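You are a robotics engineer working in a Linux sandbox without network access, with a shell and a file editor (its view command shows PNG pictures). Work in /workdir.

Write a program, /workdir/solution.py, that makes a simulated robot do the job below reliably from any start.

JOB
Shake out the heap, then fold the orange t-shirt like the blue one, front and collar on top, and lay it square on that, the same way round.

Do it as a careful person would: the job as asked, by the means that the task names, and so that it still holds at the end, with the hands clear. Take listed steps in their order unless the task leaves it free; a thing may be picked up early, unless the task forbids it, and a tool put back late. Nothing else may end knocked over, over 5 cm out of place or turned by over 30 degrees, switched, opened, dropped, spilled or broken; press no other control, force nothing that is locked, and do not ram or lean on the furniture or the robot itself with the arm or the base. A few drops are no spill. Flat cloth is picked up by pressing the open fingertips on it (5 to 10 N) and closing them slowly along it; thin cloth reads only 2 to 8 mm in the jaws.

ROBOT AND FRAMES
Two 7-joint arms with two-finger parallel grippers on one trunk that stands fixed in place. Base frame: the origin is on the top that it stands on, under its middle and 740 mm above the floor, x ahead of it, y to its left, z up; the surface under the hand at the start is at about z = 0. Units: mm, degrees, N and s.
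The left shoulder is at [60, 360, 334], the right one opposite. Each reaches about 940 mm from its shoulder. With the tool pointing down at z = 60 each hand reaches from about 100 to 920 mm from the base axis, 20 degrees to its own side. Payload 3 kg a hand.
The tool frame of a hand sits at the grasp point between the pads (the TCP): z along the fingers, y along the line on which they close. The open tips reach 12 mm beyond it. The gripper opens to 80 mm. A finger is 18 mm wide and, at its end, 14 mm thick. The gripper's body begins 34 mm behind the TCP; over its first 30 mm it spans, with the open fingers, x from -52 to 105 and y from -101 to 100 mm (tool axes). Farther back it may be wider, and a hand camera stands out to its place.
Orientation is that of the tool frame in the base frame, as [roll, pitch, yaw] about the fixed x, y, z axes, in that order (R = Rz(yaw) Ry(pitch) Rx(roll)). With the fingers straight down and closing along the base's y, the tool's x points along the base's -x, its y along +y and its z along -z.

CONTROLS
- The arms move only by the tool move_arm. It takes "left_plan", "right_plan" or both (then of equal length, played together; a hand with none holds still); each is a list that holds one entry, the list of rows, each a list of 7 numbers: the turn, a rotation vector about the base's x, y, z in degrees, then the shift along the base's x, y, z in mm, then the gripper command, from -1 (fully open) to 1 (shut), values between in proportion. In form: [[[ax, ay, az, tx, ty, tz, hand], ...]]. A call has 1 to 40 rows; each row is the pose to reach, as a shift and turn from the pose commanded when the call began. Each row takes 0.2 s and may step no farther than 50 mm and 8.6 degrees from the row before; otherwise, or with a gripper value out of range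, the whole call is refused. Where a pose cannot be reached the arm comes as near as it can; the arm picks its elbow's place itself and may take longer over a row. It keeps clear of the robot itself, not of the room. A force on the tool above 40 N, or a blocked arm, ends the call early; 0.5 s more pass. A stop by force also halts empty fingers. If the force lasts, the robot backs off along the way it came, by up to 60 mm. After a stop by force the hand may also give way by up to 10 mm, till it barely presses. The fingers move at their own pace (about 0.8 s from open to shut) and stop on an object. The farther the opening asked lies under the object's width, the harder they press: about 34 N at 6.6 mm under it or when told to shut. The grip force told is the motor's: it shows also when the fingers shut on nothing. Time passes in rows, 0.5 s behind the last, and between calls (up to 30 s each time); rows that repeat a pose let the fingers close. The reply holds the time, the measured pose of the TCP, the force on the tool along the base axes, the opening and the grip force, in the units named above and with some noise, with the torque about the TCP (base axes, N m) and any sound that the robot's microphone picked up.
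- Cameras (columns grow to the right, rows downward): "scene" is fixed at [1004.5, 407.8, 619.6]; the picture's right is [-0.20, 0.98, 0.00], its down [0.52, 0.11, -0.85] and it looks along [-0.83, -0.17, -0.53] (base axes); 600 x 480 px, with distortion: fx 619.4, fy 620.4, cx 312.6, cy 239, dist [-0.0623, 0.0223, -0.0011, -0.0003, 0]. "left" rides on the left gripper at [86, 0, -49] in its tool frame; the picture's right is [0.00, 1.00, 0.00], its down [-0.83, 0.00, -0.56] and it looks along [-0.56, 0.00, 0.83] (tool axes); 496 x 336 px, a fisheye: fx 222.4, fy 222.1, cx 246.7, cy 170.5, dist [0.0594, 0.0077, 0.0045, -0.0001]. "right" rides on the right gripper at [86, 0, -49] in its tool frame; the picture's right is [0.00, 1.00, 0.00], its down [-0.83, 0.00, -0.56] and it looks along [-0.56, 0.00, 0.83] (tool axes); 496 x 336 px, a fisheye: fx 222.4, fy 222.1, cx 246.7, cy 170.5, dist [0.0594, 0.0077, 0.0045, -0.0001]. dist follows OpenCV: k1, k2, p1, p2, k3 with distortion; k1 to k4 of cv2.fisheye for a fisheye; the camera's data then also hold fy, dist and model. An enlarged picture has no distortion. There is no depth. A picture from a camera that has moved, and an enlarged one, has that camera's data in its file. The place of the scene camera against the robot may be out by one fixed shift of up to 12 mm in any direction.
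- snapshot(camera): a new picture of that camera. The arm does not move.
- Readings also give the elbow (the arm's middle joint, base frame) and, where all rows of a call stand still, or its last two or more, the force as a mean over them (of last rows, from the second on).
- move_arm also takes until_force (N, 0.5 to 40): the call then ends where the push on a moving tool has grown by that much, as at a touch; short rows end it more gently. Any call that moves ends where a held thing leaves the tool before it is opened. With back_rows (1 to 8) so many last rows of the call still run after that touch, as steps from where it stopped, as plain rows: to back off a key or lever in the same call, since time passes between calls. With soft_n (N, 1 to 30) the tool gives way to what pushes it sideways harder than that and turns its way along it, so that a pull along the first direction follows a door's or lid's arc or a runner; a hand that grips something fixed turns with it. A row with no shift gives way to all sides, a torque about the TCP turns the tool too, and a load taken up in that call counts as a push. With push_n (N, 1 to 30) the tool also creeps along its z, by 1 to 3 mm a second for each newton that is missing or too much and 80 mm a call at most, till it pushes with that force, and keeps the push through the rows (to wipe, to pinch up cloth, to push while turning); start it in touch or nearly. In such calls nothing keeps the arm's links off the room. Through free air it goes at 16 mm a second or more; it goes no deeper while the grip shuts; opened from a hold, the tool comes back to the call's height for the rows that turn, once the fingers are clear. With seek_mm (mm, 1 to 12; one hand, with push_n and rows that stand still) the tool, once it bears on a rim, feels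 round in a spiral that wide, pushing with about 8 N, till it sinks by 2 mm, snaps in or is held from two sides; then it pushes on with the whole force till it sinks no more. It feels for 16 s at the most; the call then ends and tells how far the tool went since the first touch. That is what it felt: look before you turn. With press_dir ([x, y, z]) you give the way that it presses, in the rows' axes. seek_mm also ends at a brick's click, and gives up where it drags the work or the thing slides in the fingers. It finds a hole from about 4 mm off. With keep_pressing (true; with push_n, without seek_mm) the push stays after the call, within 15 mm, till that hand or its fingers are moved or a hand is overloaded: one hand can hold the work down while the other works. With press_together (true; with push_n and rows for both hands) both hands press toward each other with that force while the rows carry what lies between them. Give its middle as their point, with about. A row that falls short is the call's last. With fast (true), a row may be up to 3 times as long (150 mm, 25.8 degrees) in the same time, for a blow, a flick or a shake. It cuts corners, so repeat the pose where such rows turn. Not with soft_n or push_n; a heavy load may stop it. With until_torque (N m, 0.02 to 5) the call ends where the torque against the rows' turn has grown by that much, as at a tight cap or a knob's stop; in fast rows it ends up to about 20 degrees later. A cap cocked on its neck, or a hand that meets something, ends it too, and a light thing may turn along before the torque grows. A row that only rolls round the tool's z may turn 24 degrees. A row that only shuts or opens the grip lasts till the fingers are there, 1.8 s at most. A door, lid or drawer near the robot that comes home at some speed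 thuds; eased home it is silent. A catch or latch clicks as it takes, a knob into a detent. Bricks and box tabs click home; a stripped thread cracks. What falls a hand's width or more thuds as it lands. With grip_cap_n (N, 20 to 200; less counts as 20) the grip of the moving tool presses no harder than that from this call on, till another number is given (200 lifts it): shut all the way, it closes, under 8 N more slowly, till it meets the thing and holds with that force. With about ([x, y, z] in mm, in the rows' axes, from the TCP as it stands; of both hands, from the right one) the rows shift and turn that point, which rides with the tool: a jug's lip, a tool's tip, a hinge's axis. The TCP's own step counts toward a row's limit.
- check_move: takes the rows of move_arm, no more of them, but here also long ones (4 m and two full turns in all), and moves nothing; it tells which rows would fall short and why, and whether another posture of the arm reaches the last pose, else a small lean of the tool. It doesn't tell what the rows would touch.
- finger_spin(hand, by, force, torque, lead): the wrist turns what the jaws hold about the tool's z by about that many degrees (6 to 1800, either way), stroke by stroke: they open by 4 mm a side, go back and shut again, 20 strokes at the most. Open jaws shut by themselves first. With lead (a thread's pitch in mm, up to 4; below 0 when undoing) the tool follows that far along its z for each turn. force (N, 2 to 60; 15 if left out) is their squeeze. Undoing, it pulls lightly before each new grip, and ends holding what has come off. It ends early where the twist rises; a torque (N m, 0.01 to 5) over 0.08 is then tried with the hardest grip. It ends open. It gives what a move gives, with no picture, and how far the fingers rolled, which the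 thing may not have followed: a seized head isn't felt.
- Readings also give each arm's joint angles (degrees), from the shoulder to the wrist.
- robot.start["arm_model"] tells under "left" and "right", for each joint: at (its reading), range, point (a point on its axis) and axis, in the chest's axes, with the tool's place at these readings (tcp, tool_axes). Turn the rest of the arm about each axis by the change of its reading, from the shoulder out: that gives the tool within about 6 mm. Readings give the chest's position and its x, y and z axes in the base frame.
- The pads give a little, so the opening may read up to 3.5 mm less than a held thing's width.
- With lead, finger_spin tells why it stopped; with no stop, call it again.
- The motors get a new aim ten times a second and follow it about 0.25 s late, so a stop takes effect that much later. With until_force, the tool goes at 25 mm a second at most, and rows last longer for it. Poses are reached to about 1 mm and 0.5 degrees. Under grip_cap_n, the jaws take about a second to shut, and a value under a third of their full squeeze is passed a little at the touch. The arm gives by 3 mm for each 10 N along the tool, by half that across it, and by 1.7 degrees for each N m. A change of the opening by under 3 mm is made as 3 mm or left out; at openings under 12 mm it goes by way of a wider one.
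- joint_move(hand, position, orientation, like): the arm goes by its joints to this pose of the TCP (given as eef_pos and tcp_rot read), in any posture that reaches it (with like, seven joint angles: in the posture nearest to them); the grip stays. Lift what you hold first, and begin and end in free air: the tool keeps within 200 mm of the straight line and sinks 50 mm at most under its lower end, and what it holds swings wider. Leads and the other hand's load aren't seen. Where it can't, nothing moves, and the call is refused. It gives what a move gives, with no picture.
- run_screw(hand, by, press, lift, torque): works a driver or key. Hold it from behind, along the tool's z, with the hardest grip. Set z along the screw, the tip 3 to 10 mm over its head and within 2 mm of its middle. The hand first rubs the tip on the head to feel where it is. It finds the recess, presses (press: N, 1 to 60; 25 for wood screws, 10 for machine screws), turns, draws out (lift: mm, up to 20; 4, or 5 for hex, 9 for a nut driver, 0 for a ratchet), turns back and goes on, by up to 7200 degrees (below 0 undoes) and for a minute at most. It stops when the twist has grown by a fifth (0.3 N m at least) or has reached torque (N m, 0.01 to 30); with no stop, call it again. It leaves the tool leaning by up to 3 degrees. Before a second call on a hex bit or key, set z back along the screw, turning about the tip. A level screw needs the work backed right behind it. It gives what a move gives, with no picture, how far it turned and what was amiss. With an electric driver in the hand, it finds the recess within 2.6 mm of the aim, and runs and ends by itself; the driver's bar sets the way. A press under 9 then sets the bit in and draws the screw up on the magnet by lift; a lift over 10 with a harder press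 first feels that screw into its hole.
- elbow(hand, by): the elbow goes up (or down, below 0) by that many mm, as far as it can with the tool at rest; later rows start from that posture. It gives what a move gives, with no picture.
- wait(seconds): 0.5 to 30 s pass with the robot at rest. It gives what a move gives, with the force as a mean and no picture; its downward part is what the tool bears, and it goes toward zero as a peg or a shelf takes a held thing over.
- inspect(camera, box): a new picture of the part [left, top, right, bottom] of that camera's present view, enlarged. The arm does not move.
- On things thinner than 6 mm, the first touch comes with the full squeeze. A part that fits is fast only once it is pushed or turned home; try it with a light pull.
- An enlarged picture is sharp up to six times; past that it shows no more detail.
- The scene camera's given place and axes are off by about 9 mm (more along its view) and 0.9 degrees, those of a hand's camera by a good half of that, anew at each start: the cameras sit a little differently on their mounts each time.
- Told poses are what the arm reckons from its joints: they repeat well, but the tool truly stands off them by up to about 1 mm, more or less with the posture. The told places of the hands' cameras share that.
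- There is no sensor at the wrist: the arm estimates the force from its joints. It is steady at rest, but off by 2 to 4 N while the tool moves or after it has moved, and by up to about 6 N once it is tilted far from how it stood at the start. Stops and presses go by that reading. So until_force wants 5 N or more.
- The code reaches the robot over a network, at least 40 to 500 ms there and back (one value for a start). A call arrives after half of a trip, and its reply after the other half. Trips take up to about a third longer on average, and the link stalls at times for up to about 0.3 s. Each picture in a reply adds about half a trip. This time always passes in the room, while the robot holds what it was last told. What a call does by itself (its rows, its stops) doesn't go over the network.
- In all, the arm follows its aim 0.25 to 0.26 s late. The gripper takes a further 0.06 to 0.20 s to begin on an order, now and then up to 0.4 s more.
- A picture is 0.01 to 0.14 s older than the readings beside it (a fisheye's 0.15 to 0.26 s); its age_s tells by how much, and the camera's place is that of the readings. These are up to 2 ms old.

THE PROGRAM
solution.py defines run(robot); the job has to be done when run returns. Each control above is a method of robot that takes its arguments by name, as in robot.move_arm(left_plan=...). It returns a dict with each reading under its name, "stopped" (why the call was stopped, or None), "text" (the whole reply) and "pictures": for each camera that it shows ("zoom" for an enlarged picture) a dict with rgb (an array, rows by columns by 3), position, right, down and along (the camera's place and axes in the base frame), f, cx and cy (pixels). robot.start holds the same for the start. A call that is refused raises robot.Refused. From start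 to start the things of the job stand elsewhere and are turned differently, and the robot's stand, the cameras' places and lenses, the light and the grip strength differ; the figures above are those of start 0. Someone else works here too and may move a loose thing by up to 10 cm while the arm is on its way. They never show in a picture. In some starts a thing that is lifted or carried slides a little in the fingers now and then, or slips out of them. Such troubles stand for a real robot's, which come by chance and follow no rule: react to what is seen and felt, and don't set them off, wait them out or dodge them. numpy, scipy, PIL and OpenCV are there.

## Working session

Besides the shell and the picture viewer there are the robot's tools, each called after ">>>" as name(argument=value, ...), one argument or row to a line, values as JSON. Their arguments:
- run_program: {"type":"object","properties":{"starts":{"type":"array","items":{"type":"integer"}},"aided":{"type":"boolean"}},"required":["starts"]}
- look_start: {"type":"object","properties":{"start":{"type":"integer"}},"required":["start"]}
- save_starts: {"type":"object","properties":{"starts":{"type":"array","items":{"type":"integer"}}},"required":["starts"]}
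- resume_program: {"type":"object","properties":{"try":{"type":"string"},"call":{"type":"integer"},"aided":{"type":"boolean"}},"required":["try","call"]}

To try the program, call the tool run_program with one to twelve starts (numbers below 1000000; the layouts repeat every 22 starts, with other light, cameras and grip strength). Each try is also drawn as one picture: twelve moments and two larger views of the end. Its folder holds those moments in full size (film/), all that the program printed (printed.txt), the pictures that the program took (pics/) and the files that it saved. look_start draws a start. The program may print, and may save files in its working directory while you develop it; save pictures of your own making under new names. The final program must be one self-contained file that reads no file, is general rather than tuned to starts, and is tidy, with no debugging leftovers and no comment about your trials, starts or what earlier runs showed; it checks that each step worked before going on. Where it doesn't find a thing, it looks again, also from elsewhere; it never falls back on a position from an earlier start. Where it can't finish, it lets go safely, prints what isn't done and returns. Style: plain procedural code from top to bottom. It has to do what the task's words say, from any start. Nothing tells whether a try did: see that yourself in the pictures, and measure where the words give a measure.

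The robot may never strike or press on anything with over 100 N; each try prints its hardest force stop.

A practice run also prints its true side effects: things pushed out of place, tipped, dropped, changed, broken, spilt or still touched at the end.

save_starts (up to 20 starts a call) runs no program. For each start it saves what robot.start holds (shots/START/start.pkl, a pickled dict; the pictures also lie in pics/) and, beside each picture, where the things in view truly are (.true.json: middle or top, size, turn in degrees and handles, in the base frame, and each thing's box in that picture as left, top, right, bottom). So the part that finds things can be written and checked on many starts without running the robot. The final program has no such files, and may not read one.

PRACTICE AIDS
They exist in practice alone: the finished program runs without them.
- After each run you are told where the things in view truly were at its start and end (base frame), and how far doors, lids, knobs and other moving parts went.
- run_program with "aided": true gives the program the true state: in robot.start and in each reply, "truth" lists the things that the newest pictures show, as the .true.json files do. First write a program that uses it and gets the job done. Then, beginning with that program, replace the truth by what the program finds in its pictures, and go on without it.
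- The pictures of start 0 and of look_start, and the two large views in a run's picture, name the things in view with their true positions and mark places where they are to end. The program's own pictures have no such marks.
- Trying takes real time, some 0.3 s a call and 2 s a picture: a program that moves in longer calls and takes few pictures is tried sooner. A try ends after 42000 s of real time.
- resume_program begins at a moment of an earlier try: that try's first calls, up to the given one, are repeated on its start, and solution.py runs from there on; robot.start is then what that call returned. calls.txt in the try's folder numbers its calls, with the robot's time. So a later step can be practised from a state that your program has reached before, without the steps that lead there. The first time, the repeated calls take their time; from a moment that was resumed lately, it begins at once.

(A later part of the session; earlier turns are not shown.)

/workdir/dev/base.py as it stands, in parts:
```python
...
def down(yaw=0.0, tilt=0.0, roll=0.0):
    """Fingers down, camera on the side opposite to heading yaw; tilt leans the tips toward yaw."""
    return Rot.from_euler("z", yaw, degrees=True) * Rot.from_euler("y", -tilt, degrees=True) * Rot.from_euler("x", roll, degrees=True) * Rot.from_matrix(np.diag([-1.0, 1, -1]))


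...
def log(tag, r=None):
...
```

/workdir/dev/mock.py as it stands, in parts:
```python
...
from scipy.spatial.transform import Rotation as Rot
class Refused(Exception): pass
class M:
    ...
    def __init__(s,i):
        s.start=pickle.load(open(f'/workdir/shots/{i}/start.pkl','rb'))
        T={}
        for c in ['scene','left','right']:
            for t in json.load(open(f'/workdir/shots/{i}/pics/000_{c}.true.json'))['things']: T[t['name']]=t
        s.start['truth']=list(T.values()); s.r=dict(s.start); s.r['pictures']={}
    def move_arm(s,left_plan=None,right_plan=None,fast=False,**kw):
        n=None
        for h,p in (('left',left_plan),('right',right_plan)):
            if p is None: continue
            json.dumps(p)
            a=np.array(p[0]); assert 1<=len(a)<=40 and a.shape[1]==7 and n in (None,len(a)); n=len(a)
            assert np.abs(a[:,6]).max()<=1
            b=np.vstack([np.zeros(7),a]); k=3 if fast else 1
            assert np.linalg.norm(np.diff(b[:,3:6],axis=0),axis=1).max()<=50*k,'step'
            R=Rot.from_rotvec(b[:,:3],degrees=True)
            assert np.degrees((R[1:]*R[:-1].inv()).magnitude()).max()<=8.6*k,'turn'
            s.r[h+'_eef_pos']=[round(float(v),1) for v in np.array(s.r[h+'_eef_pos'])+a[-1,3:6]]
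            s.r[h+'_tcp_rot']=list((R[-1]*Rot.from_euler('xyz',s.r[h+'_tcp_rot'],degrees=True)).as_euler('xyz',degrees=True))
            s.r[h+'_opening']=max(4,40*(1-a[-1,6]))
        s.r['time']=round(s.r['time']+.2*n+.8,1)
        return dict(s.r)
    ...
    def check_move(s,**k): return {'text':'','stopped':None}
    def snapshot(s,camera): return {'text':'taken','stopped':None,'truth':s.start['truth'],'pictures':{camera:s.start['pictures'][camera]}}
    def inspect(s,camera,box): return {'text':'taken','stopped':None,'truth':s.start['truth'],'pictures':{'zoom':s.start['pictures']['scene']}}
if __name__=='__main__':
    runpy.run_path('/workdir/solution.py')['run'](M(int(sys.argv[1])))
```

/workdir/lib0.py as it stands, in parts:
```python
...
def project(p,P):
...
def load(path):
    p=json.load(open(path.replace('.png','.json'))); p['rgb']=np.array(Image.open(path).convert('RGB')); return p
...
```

View /tmp/m.png

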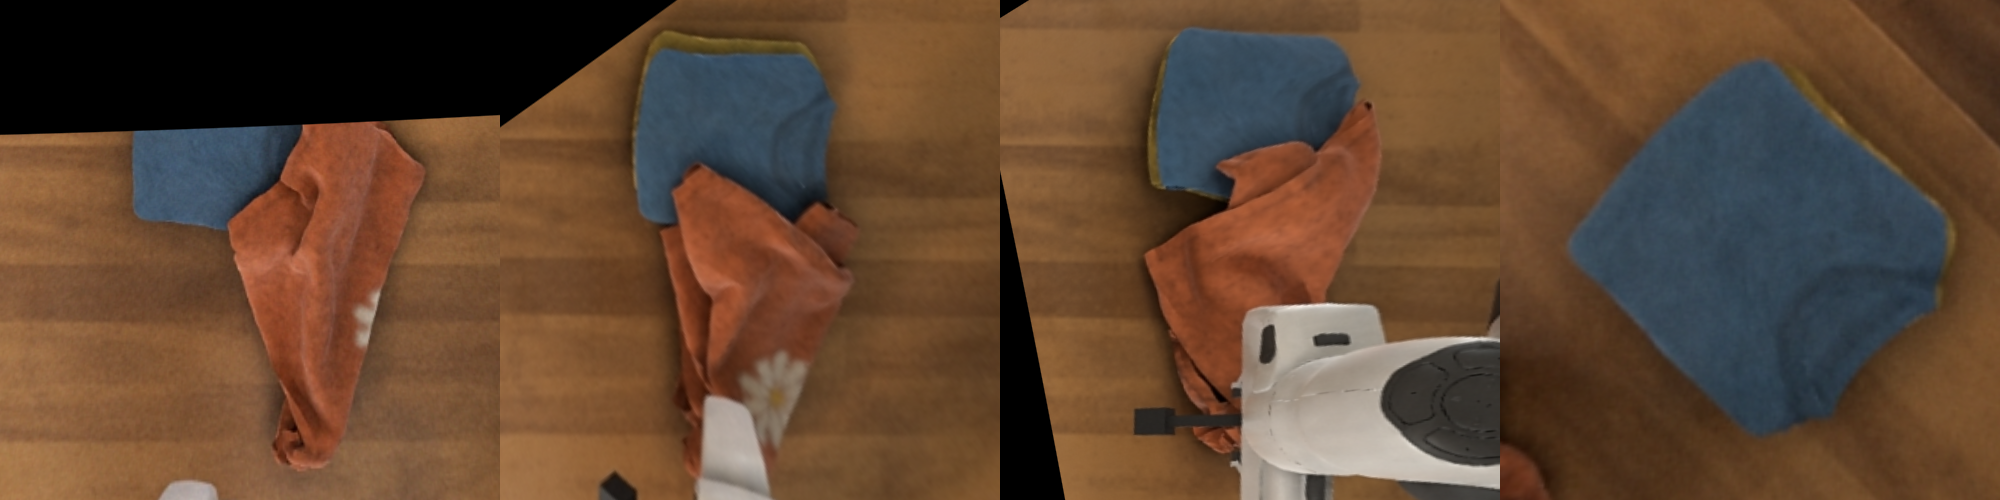

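```bash
cd /workdir; cat > dev/kin.py <<'E'
import numpy as np, pickle
from scipy.spatial.transform import Rotation as Rot
AM=pickle.load(open('/workdir/shots/0/start.pkl','rb'))['arm_model']
def rodr(a,t):
    K=np.array([[0,-a[2],a[1]],[a[2],0,-a[0]],[-a[1],a[0],0]]); return np.eye(3)+np.sin(t)*K+(1-np.cos(t))*K@K
def fk(h,q):
    m=AM[h]; R=np.eye(3); p=np.array([0,0,334.]); P=[];A=[]
    for j in range(7):
        a=np.array(m['axis'][j]);a=a/np.linalg.norm(a); c=np.array(m['point'][j])
        P.append(R@c+p);A.append(R@a)
        r=rodr(a,np.radians(q[j]-m['at'][j])); p=p+R@(c-r@c); R=R@r
    return R@np.array(m['tcp'])+p, R@np.array(m['tool_axes']).T, np.array(P), np.array(A)
def ik(h,x,R,q,it=30):
    q=np.array(q,float); rg=np.array(AM[h]['range']); mid=rg.mean(1); half=(rg[:,1]-rg[:,0])/2
    for k in range(it):
        t,M,P,A=fk(h,q)
        e=np.r_[(x-t)/300,Rot.from_matrix(R@M.T).as_rotvec()]
        J=np.vstack([np.cross(A,t-P).T/300,A.T])
        s=(q-mid)/half
        w=np.where(np.abs(s)>.995,.02,1)
        Jw=J*w; Ji=Jw.T@np.linalg.inv(Jw@Jw.T+1e-4*np.eye(6))
        g=-.15*s**5*3; g[2]-=.05*s[2]
        g=g*(k<it-4)
        d=w*(Ji@e)+(np.eye(7)-np.linalg.pinv(J,1e-2)@J)@g
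        d=d/max(1,np.abs(d).max()/.3)
        q=np.clip(q+np.degrees(d),rg[:,0],rg[:,1])
    t,M,P,A=fk(h,q)
    return q,np.linalg.norm(x-t),np.degrees(Rot.from_matrix(R@M.T).magnitude()),np.min(np.minimum(q-rg[:,0],rg[:,1]-q))
HB=np.array([[0,y,z,r] for y in (-70,-35,0,35,70) for z,r in((-68,36),)]+[[86,0,-52,27],[50,0,-70,20],[0,0,-120,50],[0,0,-165,52],[0,0,-207,58],[0,0,-245,52],[0,0,-15,12],[0,30,-15,20],[0,-30,-15,20]],float)
def spheres(h,q):
    t,M,P,A=fk(h,q)
    s=[np.c_[t+HB[:,:3]@M.T,HB[:,3]]]
    for a,b,r in((P[3],P[4],66),(P[1],P[2],68)):
        s.append(np.c_[a+(b-a)*np.linspace(0,1,7)[:,None],np.full(7,r)])
    s.append([[*P[0][:2],z,78] for z in (60,150,240)])
    return np.vstack(s)
def gap(a,b): return (np.linalg.norm(a[:,None,:3]-b[None,:,:3],axis=2)-a[:,None,3]-b[None,:,3]).min()
POLE=np.array([[0,0,z,55 if z<130 else 25] for z in range(30,900,30)],float)
E
python3 - <<'E'
import re
s=open('/workdir/dev/mock.py').read()
s=s.replace("class Refused","sys.path.insert(0,'/workdir/dev'); import kin\nclass Refused")
s=s.replace("s.r['pictures']={}","s.r['pictures']={}; s.q={h:s.start[h+'_joint angles'] for h in ('left','right')}; s.n=0")
s=s.replace("        n=None\n","        n=None; Q={}; s.n+=1; bad=''\n")
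s=s.replace("            s.r[h+'_eef_pos']=[round","""            Q[h]=[]; R0=Rot.from_euler('xyz',s.r[h+'_tcp_rot'],degrees=True)
            for i in range(n):
                s.q[h],e,ea,mg=kin.ik(h,np.array(s.r[h+'_eef_pos'])+a[i,3:6],(R[i+1]*R0).as_matrix(),s.q[h],10); Q[h].append(s.q[h])
                if e>3 or ea>2 or mg<3: bad=f' REACH {h} row {i} {np.round(np.array(s.r[h+"_eef_pos"])+a[i,3:6])} e={e:.0f} {ea:.0f} q={np.round(s.q[h])}'
            s.r[h+'_eef_pos']=[round""")
s=s.replace("        s.r['time']=round","""        g=gp=999
        for i in range(n):
            sp=[kin.spheres(h,Q[h][i] if h in Q else s.q[h]) for h in ('left','right')]
            g=min(g,kin.gap(*sp)); gp=min(gp,kin.gap(sp[0],kin.POLE),kin.gap(sp[1],kin.POLE))
        if bad or g<15 or gp<15: print(f'!! call {s.n} gap {g:.0f} pole {gp:.0f}',bad)
        s.r['time']=round""")
open('/workdir/dev/mock.py','w').write(s)
E
python3 dev/mock.py 10 | grep -v own | cut -c1-170; python3 -c "
import sys; sys.path.insert(0,'dev')
from kin import *
exec(open('dev/base.py').read())
q=[-20.9,-25.3,-0.4,142.2,-0.2,63.1,-21.1]
for x,R in [([400.8,247.1,250.4],down()),([400.5,246.6,60.2],down()),([399.9,246,600],down())]:
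    q,*e=ik('left',np.array(x),R.as_matrix(),q); print(q.round(),np.round(e,1))
"
```

```text
[start] t=0.0 real=0 l:[342.7, 515.6, 352.9] op 80.0 F [0.0, 0.0, 0.0] r:[596.3, 34.3, 342.9] op 80.0 F [0.0, 0.0, 0.0]
!! call 1 gap 359 pole 197  REACH left row 13 [363. 434. 117.] e=0 0 q=[-25. -11.  13. 172.   8.  19. -19.]
!! call 3 gap 56 pole 135  REACH left row 1 [363. 434. 156.] e=0 0 q=[-28. -21.  18. 171.  13.  30. -23.]
[lifted] t=9.6 real=0 l:[400.0, -80.0, 400.0] op 4 F [0.0, 0.0, 0.0] r:[400.0, -350.0, 300.0] op 80.0 F [0.0, 0.0, 0.0]
[snap scene shaken] t=12.0 real=0 l:[400.0, -80.0, 400.0] op 4 F [0.0, 0.0, 0.0] r:[400.0, -350.0, 300.0] op 80.0 F [0.0, 0.0, 0.0]
!! call 5 gap -43 pole 179 
[snap right laid] t=15.2 real=0 l:[400.0, 150.0, 60.0] op 4 F [0.0, 0.0, 0.0] r:[400.0, -200.0, 300.0] op 80.0 F [0.0, 0.0, 0.0]
corner 0
!! call 6 gap -95 pole 175 
[pressed] t=21.4 real=0 l:[400.0, 150.0, 60.0] op 4 F [0.0, 0.0, 0.0] r:[415.0, 332.0, 10.5] op 52.0 F [0.0, 0.0, 0.0]
!! call 7 gap -79 pole 187 
[shut] t=22.4 real=0 l:[400.0, 150.0, 60.0] op 4 F [0.0, 0.0, 0.0] r:[415.0, 332.0, 10.5] op 4 F [0.0, 0.0, 0.0]
!! call 8 gap -79 pole 187 
[lifted2] t=33.8 real=1 l:[400.0, 450.0, 300.0] op 80.0 F [0.0, 0.0, 0.0] r:[400.0, 150.0, 660.0] op 4 F [0.0, 0.0, 0.0]
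!! call 10 gap 126 pole 74  REACH right row 4 [400. 150. 730.] e=17 2 q=[ 25.  27.  65.  38. -33. 108.   8.]
[snap scene shaken2] t=36.2 real=1 l:[400.0, 450.0, 300.0] op 80.0 F [0.0, 0.0, 0.0] r:[400.0, 150.0, 660.0] op 4 F [0.0, 0.0, 0.0]
[snap left laid2] t=40.2 real=1 l:[400.0, 220.0, 300.0] op 80.0 F [0.0, 0.0, 0.0] r:[400.0, -250.0, 150.0] op 4 F [0.0, 0.0, 0.0]
corner 2
[pressed] t=43.6 real=1 l:[421.7, 503.0, 10.5] op 52.0 F [0.0, 0.0, 0.0] r:[400.0, -250.0, 150.0] op 4 F [0.0, 0.0, 0.0]
[shut] t=44.6 real=1 l:[421.7, 503.0, 10.5] op 4 F [0.0, 0.0, 0.0] r:[400.0, -250.0, 150.0] op 4 F [0.0, 0.0, 0.0]
[both] t=47.8 real=1 l:[450.0, 200.0, 450.0] op 4 F [0.0, 0.0, 0.0] r:[450.0, -200.0, 450.0] op 4 F [0.0, 0.0, 0.0]
[stretched] t=51.2 real=1 l:[450.0, 330.0, 450.0] op 4 F [0.0, 0.0, 0.0] r:[450.0, -330.0, 450.0] op 4 F [0.0, 0.0, 0.0]
[snap scene diag] t=54.4 real=1 l:[500.0, 320.0, 450.0] op 4 F [0.0, 0.0, 0.0] r:[500.0, -320.0, 450.0] op 4 F [0.0, 0.0, 0.0]
!! call 18 gap 487 pole 232  REACH right row 14 [ 280. -320.   40.] e=0 0 q=[   8.    4.    6.  172.   95.   19. -170.]
!! call 19 gap -56 pole -49  REACH right row 5 [ 311. -296.  192.] e=0 0 q=[ -46.  -72.   63.  173.   70.   86. -118.]
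[snap right top] t=62.4 real=1 l:[400.0, 450.0, 300.0] op 52.0 F [0.0, 0.0, 0.0] r:[480.0, 0.0, 420.0] op 52.0 F [0.0, 0.0, 0.0]
[snap scene ] t=62.4 real=1 l:[400.0, 450.0, 300.0] op 52.0 F [0.0, 0.0, 0.0] r:[480.0, 0.0, 420.0] op 52.0 F [0.0, 0.0, 0.0]
[ -3. -29.  23. 159.  14.  49.   7.] [ 0.   0.  15.4]
[ -7.  10.  20. 162. -20.  10.  33.] [ 0.   0.  12.3]
[-13. -33.  20. 108.  11. 103.   6.] [ 0.   0.  65.6]
```

```bash
cd /workdir; python3 -c "
from lib0 import *
ims=[]
for i in [0,1,2,3,6,9,14,17,19,10]:
    d=pickle.load(open(f'shots/{i}/start.pkl','rb'))
    T={}
    for c in ['scene','left','right']:
        for t in json.load(open(f'shots/{i}/pics/000_{c}.true.json'))['things']: T[t['name']]=t
    o=np.array(T['orange t-shirt']['centre']);b=np.array(T['folded blue t-shirt']['centre'])
    for c in ['scene','left','right']:
        p=d['pictures'][c]; L=np.log(cv2.GaussianBlur(p['rgb'].astype('f4'),(0,0),1.5)+3)
        out=[]
        m=(o+b)/2; m=m-m/np.linalg.norm(m)*150; m[2]=0
        for P in (m,o+[0,0,30],b+[0,0,10]):
            u,v,ok=project(p,P)
            if ok and 3<u<p['rgb'].shape[1]-3 and 3<v<p['rgb'].shape[0]-3:
                l=np.median(L[int(v)-3:int(v)+4,int(u)-3:int(u)+4].reshape(-1,3),0); out.append(f'{l[0]-l[1]:5.2f} {l[2]-l[1]:5.2f} {np.exp(l[1]):4.0f}')
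            else: out.append(' '*16)
        print(i,c[0],' | '.join(out))
"
```

```text
0 s  0.43 -0.64   65 |  0.60 -0.47   82 | -0.22  0.16   69
0 l  0.39 -0.52   69 |  0.64 -0.52   87 | -0.17  0.13   73
0 r                  |  0.63 -0.46   55 | -0.26  0.18   66
1 s  0.41 -0.49   76 |  0.15 -0.16  185 | -0.08  0.08   94
1 l                  |                  |                 
1 r                  |  0.66 -0.51   94 |                 
2 s  0.38 -0.46   68 |  0.60 -0.38   67 | -0.27  0.25   77
2 l                  |  0.62 -0.43   68 |                 
2 r  0.32 -0.44   69 |  0.55 -0.36   46 | -0.37  0.26   68
3 s  0.37 -0.55   77 |  0.65 -0.56   82 |  0.07 -0.12  152
3 l                  |                  | -0.22  0.16   84
3 r                  |                  |                 
6 s  0.27 -0.27  104 |  0.62 -0.52  116 | -0.13  0.11  103
6 l  0.42 -0.58   89 |  0.67 -0.52   94 | -0.17  0.15   76
6 r                  |                  |                 
9 s  0.42 -0.57   72 |  0.74 -0.64   67 | -0.21  0.15   73
9 l  0.39 -0.52   56 |  0.63 -0.50   77 | -0.20  0.14   59
9 r                  |                  | -0.30  0.21   58
14 s  0.33 -0.40   73 |  0.67 -0.56   61 | -0.27  0.19   70
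14 l  0.31 -0.51   68 |  0.61 -0.50   83 | -0.27  0.17   73
14 r                  |                  | -0.24  0.17   77
17 s  0.32 -0.36   50 |  0.09 -0.08  157 | -0.31  0.25   69
17 l                  |  0.63 -0.48   58 |                 
17 r  0.34 -0.45   57 |  0.63 -0.50   46 | -0.34  0.24   69
19 s  0.72 -0.50   67 |  0.70 -0.57   84 | -0.15  0.15   73
19 l                  |  0.15 -0.01    4 | -0.12  0.12   59
19 r                  |                  | -0.23  0.18   67
10 s  0.36 -0.43   97 |  0.62 -0.42   74 |                 
10 l  0.37 -0.49  102 |  0.64 -0.49   88 | -0.23  0.20   94
10 r                  |                  | -0.33  0.23   94
```

```bash
cd /workdir; cat > dev/base.py <<'E'
import os
import time
import numpy as np
import cv2
from scipy.spatial.transform import Rotation as Rot

HANDS = ("left", "right")
SIDE = {"left": 1, "right": -1}
CAM = np.array([86.0, 0, -49])
S = {}
T0 = time.time()
NUM = int(os.getcwd().split("start")[-1].split("_")[0]) if "start" in os.getcwd() else int(os.environ.get("NUM", 10))


def say(*a):
    with open("log.txt" if "start" in os.getcwd() else "/dev/stdout", "a") as f:
        print(*a, file=f)


def turn_of(p):
    return Rot.from_euler("ZYX", [p[3], -p[4], p[5]], degrees=True) * Rot.from_matrix(np.diag([-1.0, 1, -1]))


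def note(r):
    S["last"] = r
    for h in HANDS:
        q = Rot.from_euler("xyz", r[h + "_tcp_rot"], degrees=True)
        yaw, pitch, roll = (q * Rot.from_matrix(np.diag([-1.0, 1, -1]))).as_euler("ZYX", degrees=True)
        mid = -90 * SIDE[h]
        S[h] = np.array([*r[h + "_eef_pos"], (yaw - mid + 180) % 360 - 180 + mid, -pitch, roll, S[h][6] if h in S else 80])


def begin(robot):
    S["robot"] = robot
    note(robot.start)


def pose(x=None, y=None, z=None, yaw=None, tilt=None, roll=None, gap=None):
    return np.array([np.nan if v is None else v for v in (x, y, z, yaw, tilt, roll, gap)], float)


def route(ways, step, turn):
    cur = {h: S[h].copy() for h in ways}
    out = {h: [] for h in ways}
    for i in range(max(len(w) for w in ways.values())):
        nxt = {h: np.where(np.isnan(w[min(i, len(w) - 1)]), cur[h], w[min(i, len(w) - 1)]) for h, w in ways.items()}
        n = int(np.ceil(max(max(np.linalg.norm((nxt[h] - cur[h])[:3]) / step, np.linalg.norm((nxt[h] - cur[h])[3:6]) / turn, 0.5) for h in ways)))
        for h in ways:
            out[h] += [np.r_[(cur[h] + (nxt[h] - cur[h]) * (k + 1) / n)[:6], nxt[h][6]] for k in range(n)]
        cur = nxt
    return out


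def go(ways, step=45, **opts):
    if step > 49:
        opts["fast"] = True
    rows = route(ways, step, 20 if step > 49 else 8)
    n = len(next(iter(rows.values())))
    for a in range(0, n, 40):
        plans = {h + "_plan": [[[*map(float, (turn_of(p) * turn_of(S[h]).inv()).as_rotvec(degrees=True)), *map(float, p[:3] - S[h][:3]), float(1 - p[6] / 40)] for p in w[a:a + 40]]] for h, w in rows.items()}
        r = S["robot"].move_arm(**plans, **opts)
        note(r)
        for h, w in rows.items():
            aim = w[min(a + 39, n - 1)]
            S[h][6] = aim[6]
            if r["stopped"] or (np.linalg.norm(S[h][:3] - aim[:3]) > 8 and "push_n" not in opts):
                say("  OFF", h, S[h].round(), aim.round(), r["stopped"], r[h + "_joint angles"], [l for l in r["text"].split("\n") if ":" not in l[:24]])
                return False
    return True


def project(p, P):
    d = np.asarray(P, float) - np.asarray(p["position"])
    x, y, z = d @ np.asarray(p["right"]), d @ np.asarray(p["down"]), d @ np.asarray(p["along"])
    k = p.get("dist")
    if p.get("model") == "fisheye":
        r = np.hypot(x, y) + 1e-9
        t = np.arctan2(r, z)
        td = t * (1 + k[0] * t**2 + k[1] * t**4 + k[2] * t**6 + k[3] * t**8)
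        u, v, ok = x / r * td, y / r * td, t < 1.05
    else:
        u, v = x / np.maximum(z, 1e-3), y / np.maximum(z, 1e-3)
        r2 = u * u + v * v
        ok = (z > 1) & (r2 < 2.5)
        if k is not None:
            s = 1 + k[0] * r2 + k[1] * r2**2 + k[4] * r2**3
            u, v = u * s + 2 * k[2] * u * v + k[3] * (r2 + 2 * u * u), v * s + k[2] * (r2 + 2 * v * v) + 2 * k[3] * u * v
    u, v = p["cx"] + p["f"] * u, p["cy"] + p.get("fy", p["f"]) * v
    h, w = p["rgb"].shape[:2]
    return u, v, ok & (u >= 0) & (v >= 0) & (u <= w - 1) & (v <= h - 1)


def top_view(pic, centre, half, z=0.0, res=2.0):
    a = np.arange(-half, half, res)
    XY = np.stack(np.meshgrid(a + centre[0], a + centre[1], indexing="ij"), -1)
    u, v, ok = project(pic, np.dstack([XY, np.full(XY.shape[:2], z)]))
    return cv2.remap(np.ascontiguousarray(pic["rgb"]), u.astype("f4"), v.astype("f4"), cv2.INTER_LINEAR), ok, XY


def shirt_mask(rgb, ok):
    L = np.log(cv2.GaussianBlur(rgb.astype("f4"), (0, 0), 1.0) + 3)
    a, b = L[..., 0] - L[..., 1], L[..., 2] - L[..., 1]
    f = a + 0.5 * b
    wood = ok & (a > 0.2) & (f < 0.25) & (b < -0.25)
    m = (ok & (f > np.median(f[wood]) + 0.13) & (L[..., 0] > 3.6)).astype("u1")
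    m = cv2.morphologyEx(m, cv2.MORPH_OPEN, np.ones((3, 3), "u1"))
    n, lab, st, cen = cv2.connectedComponentsWithStats(m)
    if n < 2:
        return m
    k = 1 + np.argmax(st[1:, 4] * np.exp(-np.sum((cen[1:] - m.shape[0] / 2) ** 2, 1) / (m.shape[0] / 4) ** 2))
    c = max(cv2.findContours((lab == k).astype("u1"), cv2.RETR_EXTERNAL, cv2.CHAIN_APPROX_NONE)[0], key=len)
    return cv2.drawContours(np.zeros_like(m), [c], 0, 1, -1)


def log(tag, r=None):
    T = {t["name"]: t for t in (r or S["last"]).get("truth", [])}
    o = T.get("orange t-shirt", {})
    r = S["last"]
    say(f"[{tag}] t={r['time']} real={time.time()-T0:.0f}", *[f"{h[0]}:{S[h][:5].round().astype(int).tolist()} op {r[h+'_opening']} F {r[h+'_wrist_force']}" for h in HANDS])
    if o:
        say("     own", [[int(v) for v in c] for c in o["own_corners"]], "neck", [int(v) for v in o["neck"]], "open", o["lies_open"], "top", o["top_z"])
    return o


def unit(v):
    return np.asarray(v, float) / (np.linalg.norm(v) + 1e-9)


def heading(h, v):
    mid = -90 * SIDE[h]
    return (np.degrees(np.arctan2(v[1], v[0])) - mid + 180) % 360 - 180 + mid
E
cat > dev/e3.py <<'E'
V = (NUM // 22) % 12
ALONG = V % 2
INSET = (10, 20, 14)[V // 2 % 3]
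SLOW = V // 6
PARK = {h: pose(420, 420 * SIDE[h], 380, -60 * SIDE[h], 0, 0, 80) for h in HANDS}


def look(c, tag):
    h = "right"
    p = pose(0, 0, 0, 45, -22, 0, 80)
    p[:3] = np.array([*c, 470]) - turn_of(p).apply(CAM)
    go({h: [p], "left": [PARK["left"]]}, 100)
    r = S["robot"].snapshot(camera=h)
    log(tag, r)
    S["robot"].inspect(camera=h, box=[100, 0, 396, 296])
    rgb, ok, XY = top_view(r["pictures"][h], c, 400, 4)
    m = shirt_mask(rgb, ok)
    S["dbg"] = (rgb.copy(), XY, tag)
    cv2.drawContours(S["dbg"][0], cv2.findContours(m, 0, 1)[0], -1, (0, 255, 0), 1)
    mark([])
    return XY[m > 0]


def mark(ps):
    im, XY, tag = S["dbg"]
    for p in ps:
        i, j = ((np.array(p) - XY[0, 0]) / 2).astype(int)
        cv2.circle(im, (int(j), int(i)), 3, (255, 255, 0), -1)
    if "start" in os.getcwd():
        cv2.imwrite(f"v_{tag}.png", im[::-1, ::-1, ::-1])


def tip(P, t):
    d = unit(P[np.linalg.norm(P - t, axis=1) < 45].mean(0) - t)
    return t + INSET * d, d


def pinch(spots):
    ways = {}
    for h, (p, d) in spots.items():
        yaw = heading(h, d)
        if ALONG:
            yaw += 90 if abs(yaw + 90 + 45 * SIDE[h]) < abs(yaw - 90 + 45 * SIDE[h]) else -90
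        if abs(yaw + 90 * SIDE[h]) > 125:
            yaw -= 180 * np.sign(yaw + 90 * SIDE[h])
        ways[h] = [pose(*p, 130, yaw, 0, 0, 50), pose(z=60), pose(z=32), pose(z=24)]
    mark([p for p, d in spots.values()])
    go({h: [pose(*(S[h][:2] + ways[h][0][:2]) / 2, 300)] + ways[h] if h in ways else [PARK[h]] for h in HANDS}, 100)
    go({h: [pose()] * 4 + ([pose(gap=g) for g in (40, 30, 20, 12, 0)] if SLOW else [pose(gap=0)]) for h in spots}, push_n=7)
    log("pinched")


def shake(hs, amp=45, n=2):
    go({h: [pose(z=S[h][2] + d) for d in [-amp, amp] * n + [0]] for h in hs}, 140)


def release(hs):
    go({h: [pose(gap=35), pose(z=S[h][2] + 40), pose(z=160)] for h in hs}, 100)


def two(P, a, b, tag):
    a, b = (a, b) if a[1] > b[1] else (b, a)
    pinch({"left": tip(P, a), "right": tip(P, b)})
    d0 = np.linalg.norm(S["left"][:2] - S["right"][:2])
    c = np.array([400, -70])
    at = lambda d, x, z: {h: [pose(x, c[1] + SIDE[h] * d / 2, z, -90 * SIDE[h], 15)] for h in HANDS}
    m = (S["left"] + S["right"]) / 2
    w = at(d0 - 15, 400, 450)
    go({h: [pose(*(S[h][:2] * .9 + m[:2] * .1), 200)] + w[h] for h in HANDS}, 70)
    log(f"lifted d0={d0:.0f}")
    f0 = S["last"]["left_wrist_force"][1] - S["last"]["right_wrist_force"][1]
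    d = d0 - 15
    for k in range(8):
        d += 15
        go(at(d, 400, 450))
        f = S["last"]["left_wrist_force"][1] - S["last"]["right_wrist_force"][1] - f0
        log(f"stretch d={d:.0f} f={f/2:.1f}")
        if abs(f) > 12:
            break
    d -= 20
    go(at(d, 400, 450))
    shake(HANDS)
    log("shaken")
    go({h: at(d, 250, 400)[h] + at(d, 300, 270)[h] + at(d, 540, 40)[h] + at(d, 590, 25)[h] for h in HANDS})
    release(HANDS)
    return look([440, -70], tag), [np.array([590, c[1] + s * d / 2]) for s in (1, -1)]


def run(robot):
    begin(robot)
    say("variant", V, "along", ALONG, "inset", INSET, "slow", SLOW)
    c = log("start")["centre"]
    go({"left": [pose(c[0] + 10, c[1], 200, 0), pose(z=130), pose(z=85)], "right": [PARK["right"]]}, 70)
    go({"left": [pose(gap=0)]})
    go({"left": [pose(400, c[1] - 50, 380), pose(400, -150, 380, -60)]}, 90)
    shake(["left"])
    go({"left": [pose(400, -150, 260), pose(400, 60, 50), pose(400, 110, 40)]})
    release(["left"])
    P = look([400, 0], "a")
    t = P[np.argmax(np.linalg.norm(P - [400, 110], axis=1))]
    pinch({"right": tip(P, t)})
    go({"right": [pose(400, -20, 300), pose(400, 120, 540, 70, 35)]}, 90)
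    shake(["right"])
    log("hang")
    go({"right": [pose(430, 120, 440), pose(430, -230, 60, 90, 10), pose(430, -290, 25)]})
    release(["right"])
    P = look([430, -70], "b")
    b = P[np.argmax(np.linalg.norm(P - [430, -290], axis=1))]
    a = P[np.argmax(np.linalg.norm(P - b, axis=1))]
    P, ends = two(P, a, b, "c")
    t = P[np.argmax(np.minimum(*[np.linalg.norm(P - e, axis=1) for e in ends]))]
    e = max(ends, key=lambda e: np.linalg.norm(e - t))
    Q = P[np.linalg.norm(P - e, axis=1) < 60]
    two(P, t, Q[np.argmax(np.linalg.norm(Q - t, axis=1))] if len(Q) else e, "d")
    robot.snapshot(camera="scene")
E
cat >> dev/mock.py <<'E'
E
python3 - <<'E'
s=open('/workdir/dev/mock.py').read()
s=s.replace("""    def snapshot(s,camera): return {'text':'taken','stopped':None,'truth':s.start['truth'],'pictures':{camera:s.start['pictures'][camera]}}
""","""    def snapshot(s,camera):
        p=dict(s.start['pictures'][camera])
        if camera!='scene':
            R=Rot.from_euler('xyz',s.r[camera+'_tcp_rot'],degrees=True)
            p['position']=np.array(s.r[camera+'_eef_pos'])+R.apply([86,0,-49]);p['right']=R.apply([0,1,0]);p['down']=R.apply([-.828,0,-.561]);p['along']=R.apply([-.561,0,.828])
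            import cv2; sys.path.insert(0,'/workdir'); from lib0 import project
            im=np.zeros_like(p['rgb']); im[:]=(130,90,55)
            poly=np.array(s.shapes.pop(0) if len(s.shapes)>1 else s.shapes[0],float); poly=np.vstack([np.linspace(a,b,20) for a,b in zip(poly,np.roll(poly,-1,0))])
            u,v,_=project(p,np.c_[poly,np.zeros(len(poly))]); cv2.fillPoly(im,[np.c_[u,v].astype('i4')],(150,78,48)); p['rgb']=im
        return {'text':'taken','stopped':None,'truth':s.start['truth'],'pictures':{camera:p}}
    shapes=[[(400,110),(300,-80),(420,-130),(500,-60)],[(430,-290),(340,0),(450,130),(520,20)],[(590,130),(590,-280),(300,50)],[(590,130),(590,-280),(300,-200),(300,50)]]
""")
open('/workdir/dev/mock.py','w').write(s)
E
cat dev/base.py dev/e3.py > solution.py; for n in 10 32; do NUM=$n python3 dev/mock.py 10 | grep -v -e own -e stretch| cut -c1-150; done
```

```text
variant 0 along 0 inset 10 slow 0
[start] t=0.0 real=0 l:[343, 516, 353, 0, 0] op 80.0 F [0.0, 0.0, 0.0] r:[596, 34, 343, 0, 0] op 80.0 F [0.0, 0.0, 0.0]
[a] t=14.6 real=0 l:[420, 420, 380, -60, 0] op 80.0 F [0.0, 0.0, 0.0] r:[443, 43, 392, 45, -22] op 80.0 F [0.0, 0.0, 0.0]
[pinched] t=19.0 real=0 l:[420, 420, 380, -60, 0] op 80.0 F [0.0, 0.0, 0.0] r:[420, -118, 24, 102, 0] op 4 F [0.0, 0.0, 0.0]
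[hang] t=23.2 real=0 l:[420, 420, 380, -60, 0] op 80.0 F [0.0, 0.0, 0.0] r:[400, 120, 540, 70, 35] op 4 F [0.0, 0.0, 0.0]
[b] t=30.4 real=1 l:[420, 420, 380, -60, 0] op 80.0 F [0.0, 0.0, 0.0] r:[473, -27, 392, 45, -22] op 80.0 F [0.0, 0.0, 0.0]
[pinched] t=34.6 real=1 l:[451, 116, 24, -97, 0] op 4 F [0.0, 0.0, 0.0] r:[429, -274, 24, 87, 0] op 4 F [0.0, 0.0, 0.0]
[lifted d0=391] t=36.8 real=1 l:[400, 118, 450, -90, 15] op 4 F [0.0, 0.0, 0.0] r:[400, -258, 450, 90, 15] op 4 F [0.0, 0.0, 0.0]
[shaken] t=47.6 real=1 l:[400, 168, 450, -90, 15] op 4 F [0.0, 0.0, 0.0] r:[400, -308, 450, 90, 15] op 4 F [0.0, 0.0, 0.0]
[c] t=55.0 real=1 l:[420, 420, 380, -60, 0] op 80.0 F [0.0, 0.0, 0.0] r:[483, -27, 392, 45, -22] op 80.0 F [0.0, 0.0, 0.0]
[pinched] t=59.6 real=1 l:[314, 42, 24, -12, 0] op 4 F [0.0, 0.0, 0.0] r:[584, -267, 24, 114, 0] op 4 F [0.0, 0.0, 0.0]
[lifted d0=410] t=62.0 real=1 l:[400, 128, 450, -90, 15] op 4 F [0.0, 0.0, 0.0] r:[400, -268, 450, 90, 15] op 4 F [0.0, 0.0, 0.0]
[shaken] t=72.8 real=1 l:[400, 178, 450, -90, 15] op 4 F [0.0, 0.0, 0.0] r:[400, -318, 450, 90, 15] op 4 F [0.0, 0.0, 0.0]
[d] t=80.2 real=2 l:[420, 420, 380, -60, 0] op 80.0 F [0.0, 0.0, 0.0] r:[483, -27, 392, 45, -22] op 80.0 F [0.0, 0.0, 0.0]
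!! call 28 gap 402 pole 198  REACH right row 8 [ 330. -308.  241.] e=0 0 q=[  -3.  -47.    7.  173.   25.   55. -103.]
!! call 44 gap 403 pole 205  REACH right row 8 [ 330. -318.  241.] e=0 0 q=[  -4.  -47.    6.  173.   24.   55. -104.]
variant 1 along 1 inset 10 slow 0
[start] t=0.0 real=0 l:[343, 516, 353, 0, 0] op 80.0 F [0.0, 0.0, 0.0] r:[596, 34, 343, 0, 0] op 80.0 F [0.0, 0.0, 0.0]
[a] t=14.6 real=0 l:[420, 420, 380, -60, 0] op 80.0 F [0.0, 0.0, 0.0] r:[443, 43, 392, 45, -22] op 80.0 F [0.0, 0.0, 0.0]
[pinched] t=18.6 real=0 l:[420, 420, 380, -60, 0] op 80.0 F [0.0, 0.0, 0.0] r:[420, -118, 24, 12, 0] op 4 F [0.0, 0.0, 0.0]
[hang] t=22.8 real=0 l:[420, 420, 380, -60, 0] op 80.0 F [0.0, 0.0, 0.0] r:[400, 120, 540, 70, 35] op 4 F [0.0, 0.0, 0.0]
[b] t=30.0 real=1 l:[420, 420, 380, -60, 0] op 80.0 F [0.0, 0.0, 0.0] r:[473, -27, 392, 45, -22] op 80.0 F [0.0, 0.0, 0.0]
[pinched] t=34.2 real=1 l:[451, 116, 24, -7, 0] op 4 F [0.0, 0.0, 0.0] r:[429, -274, 24, -3, 0] op 4 F [0.0, 0.0, 0.0]
[lifted d0=391] t=36.6 real=1 l:[400, 118, 450, -90, 15] op 4 F [0.0, 0.0, 0.0] r:[400, -258, 450, 90, 15] op 4 F [0.0, 0.0, 0.0]
[shaken] t=47.4 real=1 l:[400, 168, 450, -90, 15] op 4 F [0.0, 0.0, 0.0] r:[400, -308, 450, 90, 15] op 4 F [0.0, 0.0, 0.0]
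[c] t=54.8 real=1 l:[420, 420, 380, -60, 0] op 80.0 F [0.0, 0.0, 0.0] r:[483, -27, 392, 45, -22] op 80.0 F [0.0, 0.0, 0.0]
[pinched] t=59.2 real=1 l:[314, 42, 24, -102, 0] op 4 F [0.0, 0.0, 0.0] r:[584, -267, 24, 24, 0] op 4 F [0.0, 0.0, 0.0]
[lifted d0=410] t=61.6 real=1 l:[400, 128, 450, -90, 15] op 4 F [0.0, 0.0, 0.0] r:[400, -268, 450, 90, 15] op 4 F [0.0, 0.0, 0.0]
[shaken] t=72.4 real=1 l:[400, 178, 450, -90, 15] op 4 F [0.0, 0.0, 0.0] r:[400, -318, 450, 90, 15] op 4 F [0.0, 0.0, 0.0]
[d] t=79.8 real=1 l:[420, 420, 380, -60, 0] op 80.0 F [0.0, 0.0, 0.0] r:[483, -27, 392, 45, -22] op 80.0 F [0.0, 0.0, 0.0]
!! call 28 gap 392 pole 198  REACH right row 8 [ 330. -308.  241.] e=0 0 q=[  -3.  -47.    7.  173.   25.   55. -103.]
!! call 44 gap 417 pole 205  REACH right row 8 [ 330. -318.  241.] e=0 0 q=[  -4.  -47.    6.  173.   24.   55. -104.]
```

```bash
cd /workdir; sed -i 's/c = np.array(\[400, -70\])/c = np.array([400, -100])/; s/-90 \* SIDE\[h\], 15)\] for h in HANDS}/-90 * SIDE[h], 15 if z > 100 else 0)] for h in HANDS}/; s/at(d, 250, 400)\[h\] + at(d, 300, 270)\[h\] + at(d, 540, 40)\[h\] + at(d, 590, 25)\[h\]/at(d, 330, 400)[h] + at(d, 370, 270)[h] + at(d, 580, 40)[h] + at(d, 620, 25)[h]/; s/look(\[440, -70\], tag), \[np.array(\[590/look([460, -100], tag), [np.array([620/' dev/e3.py; cat dev/base.py dev/e3.py > solution.py; NUM=32 python3 dev/mock.py 10 | grep '!!'
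```

```text
/workdir/solution.py:165: RuntimeWarning: Mean of empty slice.
  d = unit(P[np.linalg.norm(P - t, axis=1) < 45].mean(0) - t)
numpy/_core/_methods.py:136: RuntimeWarning: invalid value encountered in divide
  ret = um.true_divide(
/workdir/solution.py:158: RuntimeWarning: invalid value encountered in cast
  i, j = ((np.array(p) - XY[0, 0]) / 2).astype(int)
Traceback (most recent call last):
  File "/workdir/dev/mock.py", line 54, in <module>
    runpy.run_path('/workdir/solution.py')['run'](M(int(sys.argv[1])))
    ~~~~~~~~~~~~~~~~~~~~~~~~~~~~~~~~~~~~~~~~~~~~~^^^^^^^^^^^^^^^^^^^^^
  File "/workdir/solution.py", line 245, in run
    two(P, t, Q[np.argmax(np.linalg.norm(Q - t, axis=1))] if len(Q) else e, "d")
    ~~~^^^^^^^^^^^^^^^^^^^^^^^^^^^^^^^^^^^^^^^^^^^^^^^^^^^^^^^^^^^^^^^^^^^^^^^^^
  File "/workdir/solution.py", line 194, in two
    pinch({"left": tip(P, a), "right": tip(P, b)})
    ~~~~~^^^^^^^^^^^^^^^^^^^^^^^^^^^^^^^^^^^^^^^^^
  File "/workdir/solution.py", line 178, in pinch
    mark([p for p, d in spots.values()])
    ~~~~^^^^^^^^^^^^^^^^^^^^^^^^^^^^^^^^
  File "/workdir/solution.py", line 159, in mark
    cv2.circle(im, (int(j), int(i)), 3, (255, 255, 0), -1)
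    ~~~~~~~~~~^^^^^^^^^^^^^^^^^^^^^^^^^^^^^^^^^^^^^^^^^^^^
cv2.error: OpenCV(4.12.0) :-1: error: (-5:Bad argument) in function 'circle'
> Overload resolution failed:
>  - Can't parse 'center'. Sequence item with index 0 has a wrong type
>  - Can't parse 'center'. Sequence item with index 0 has a wrong type
```

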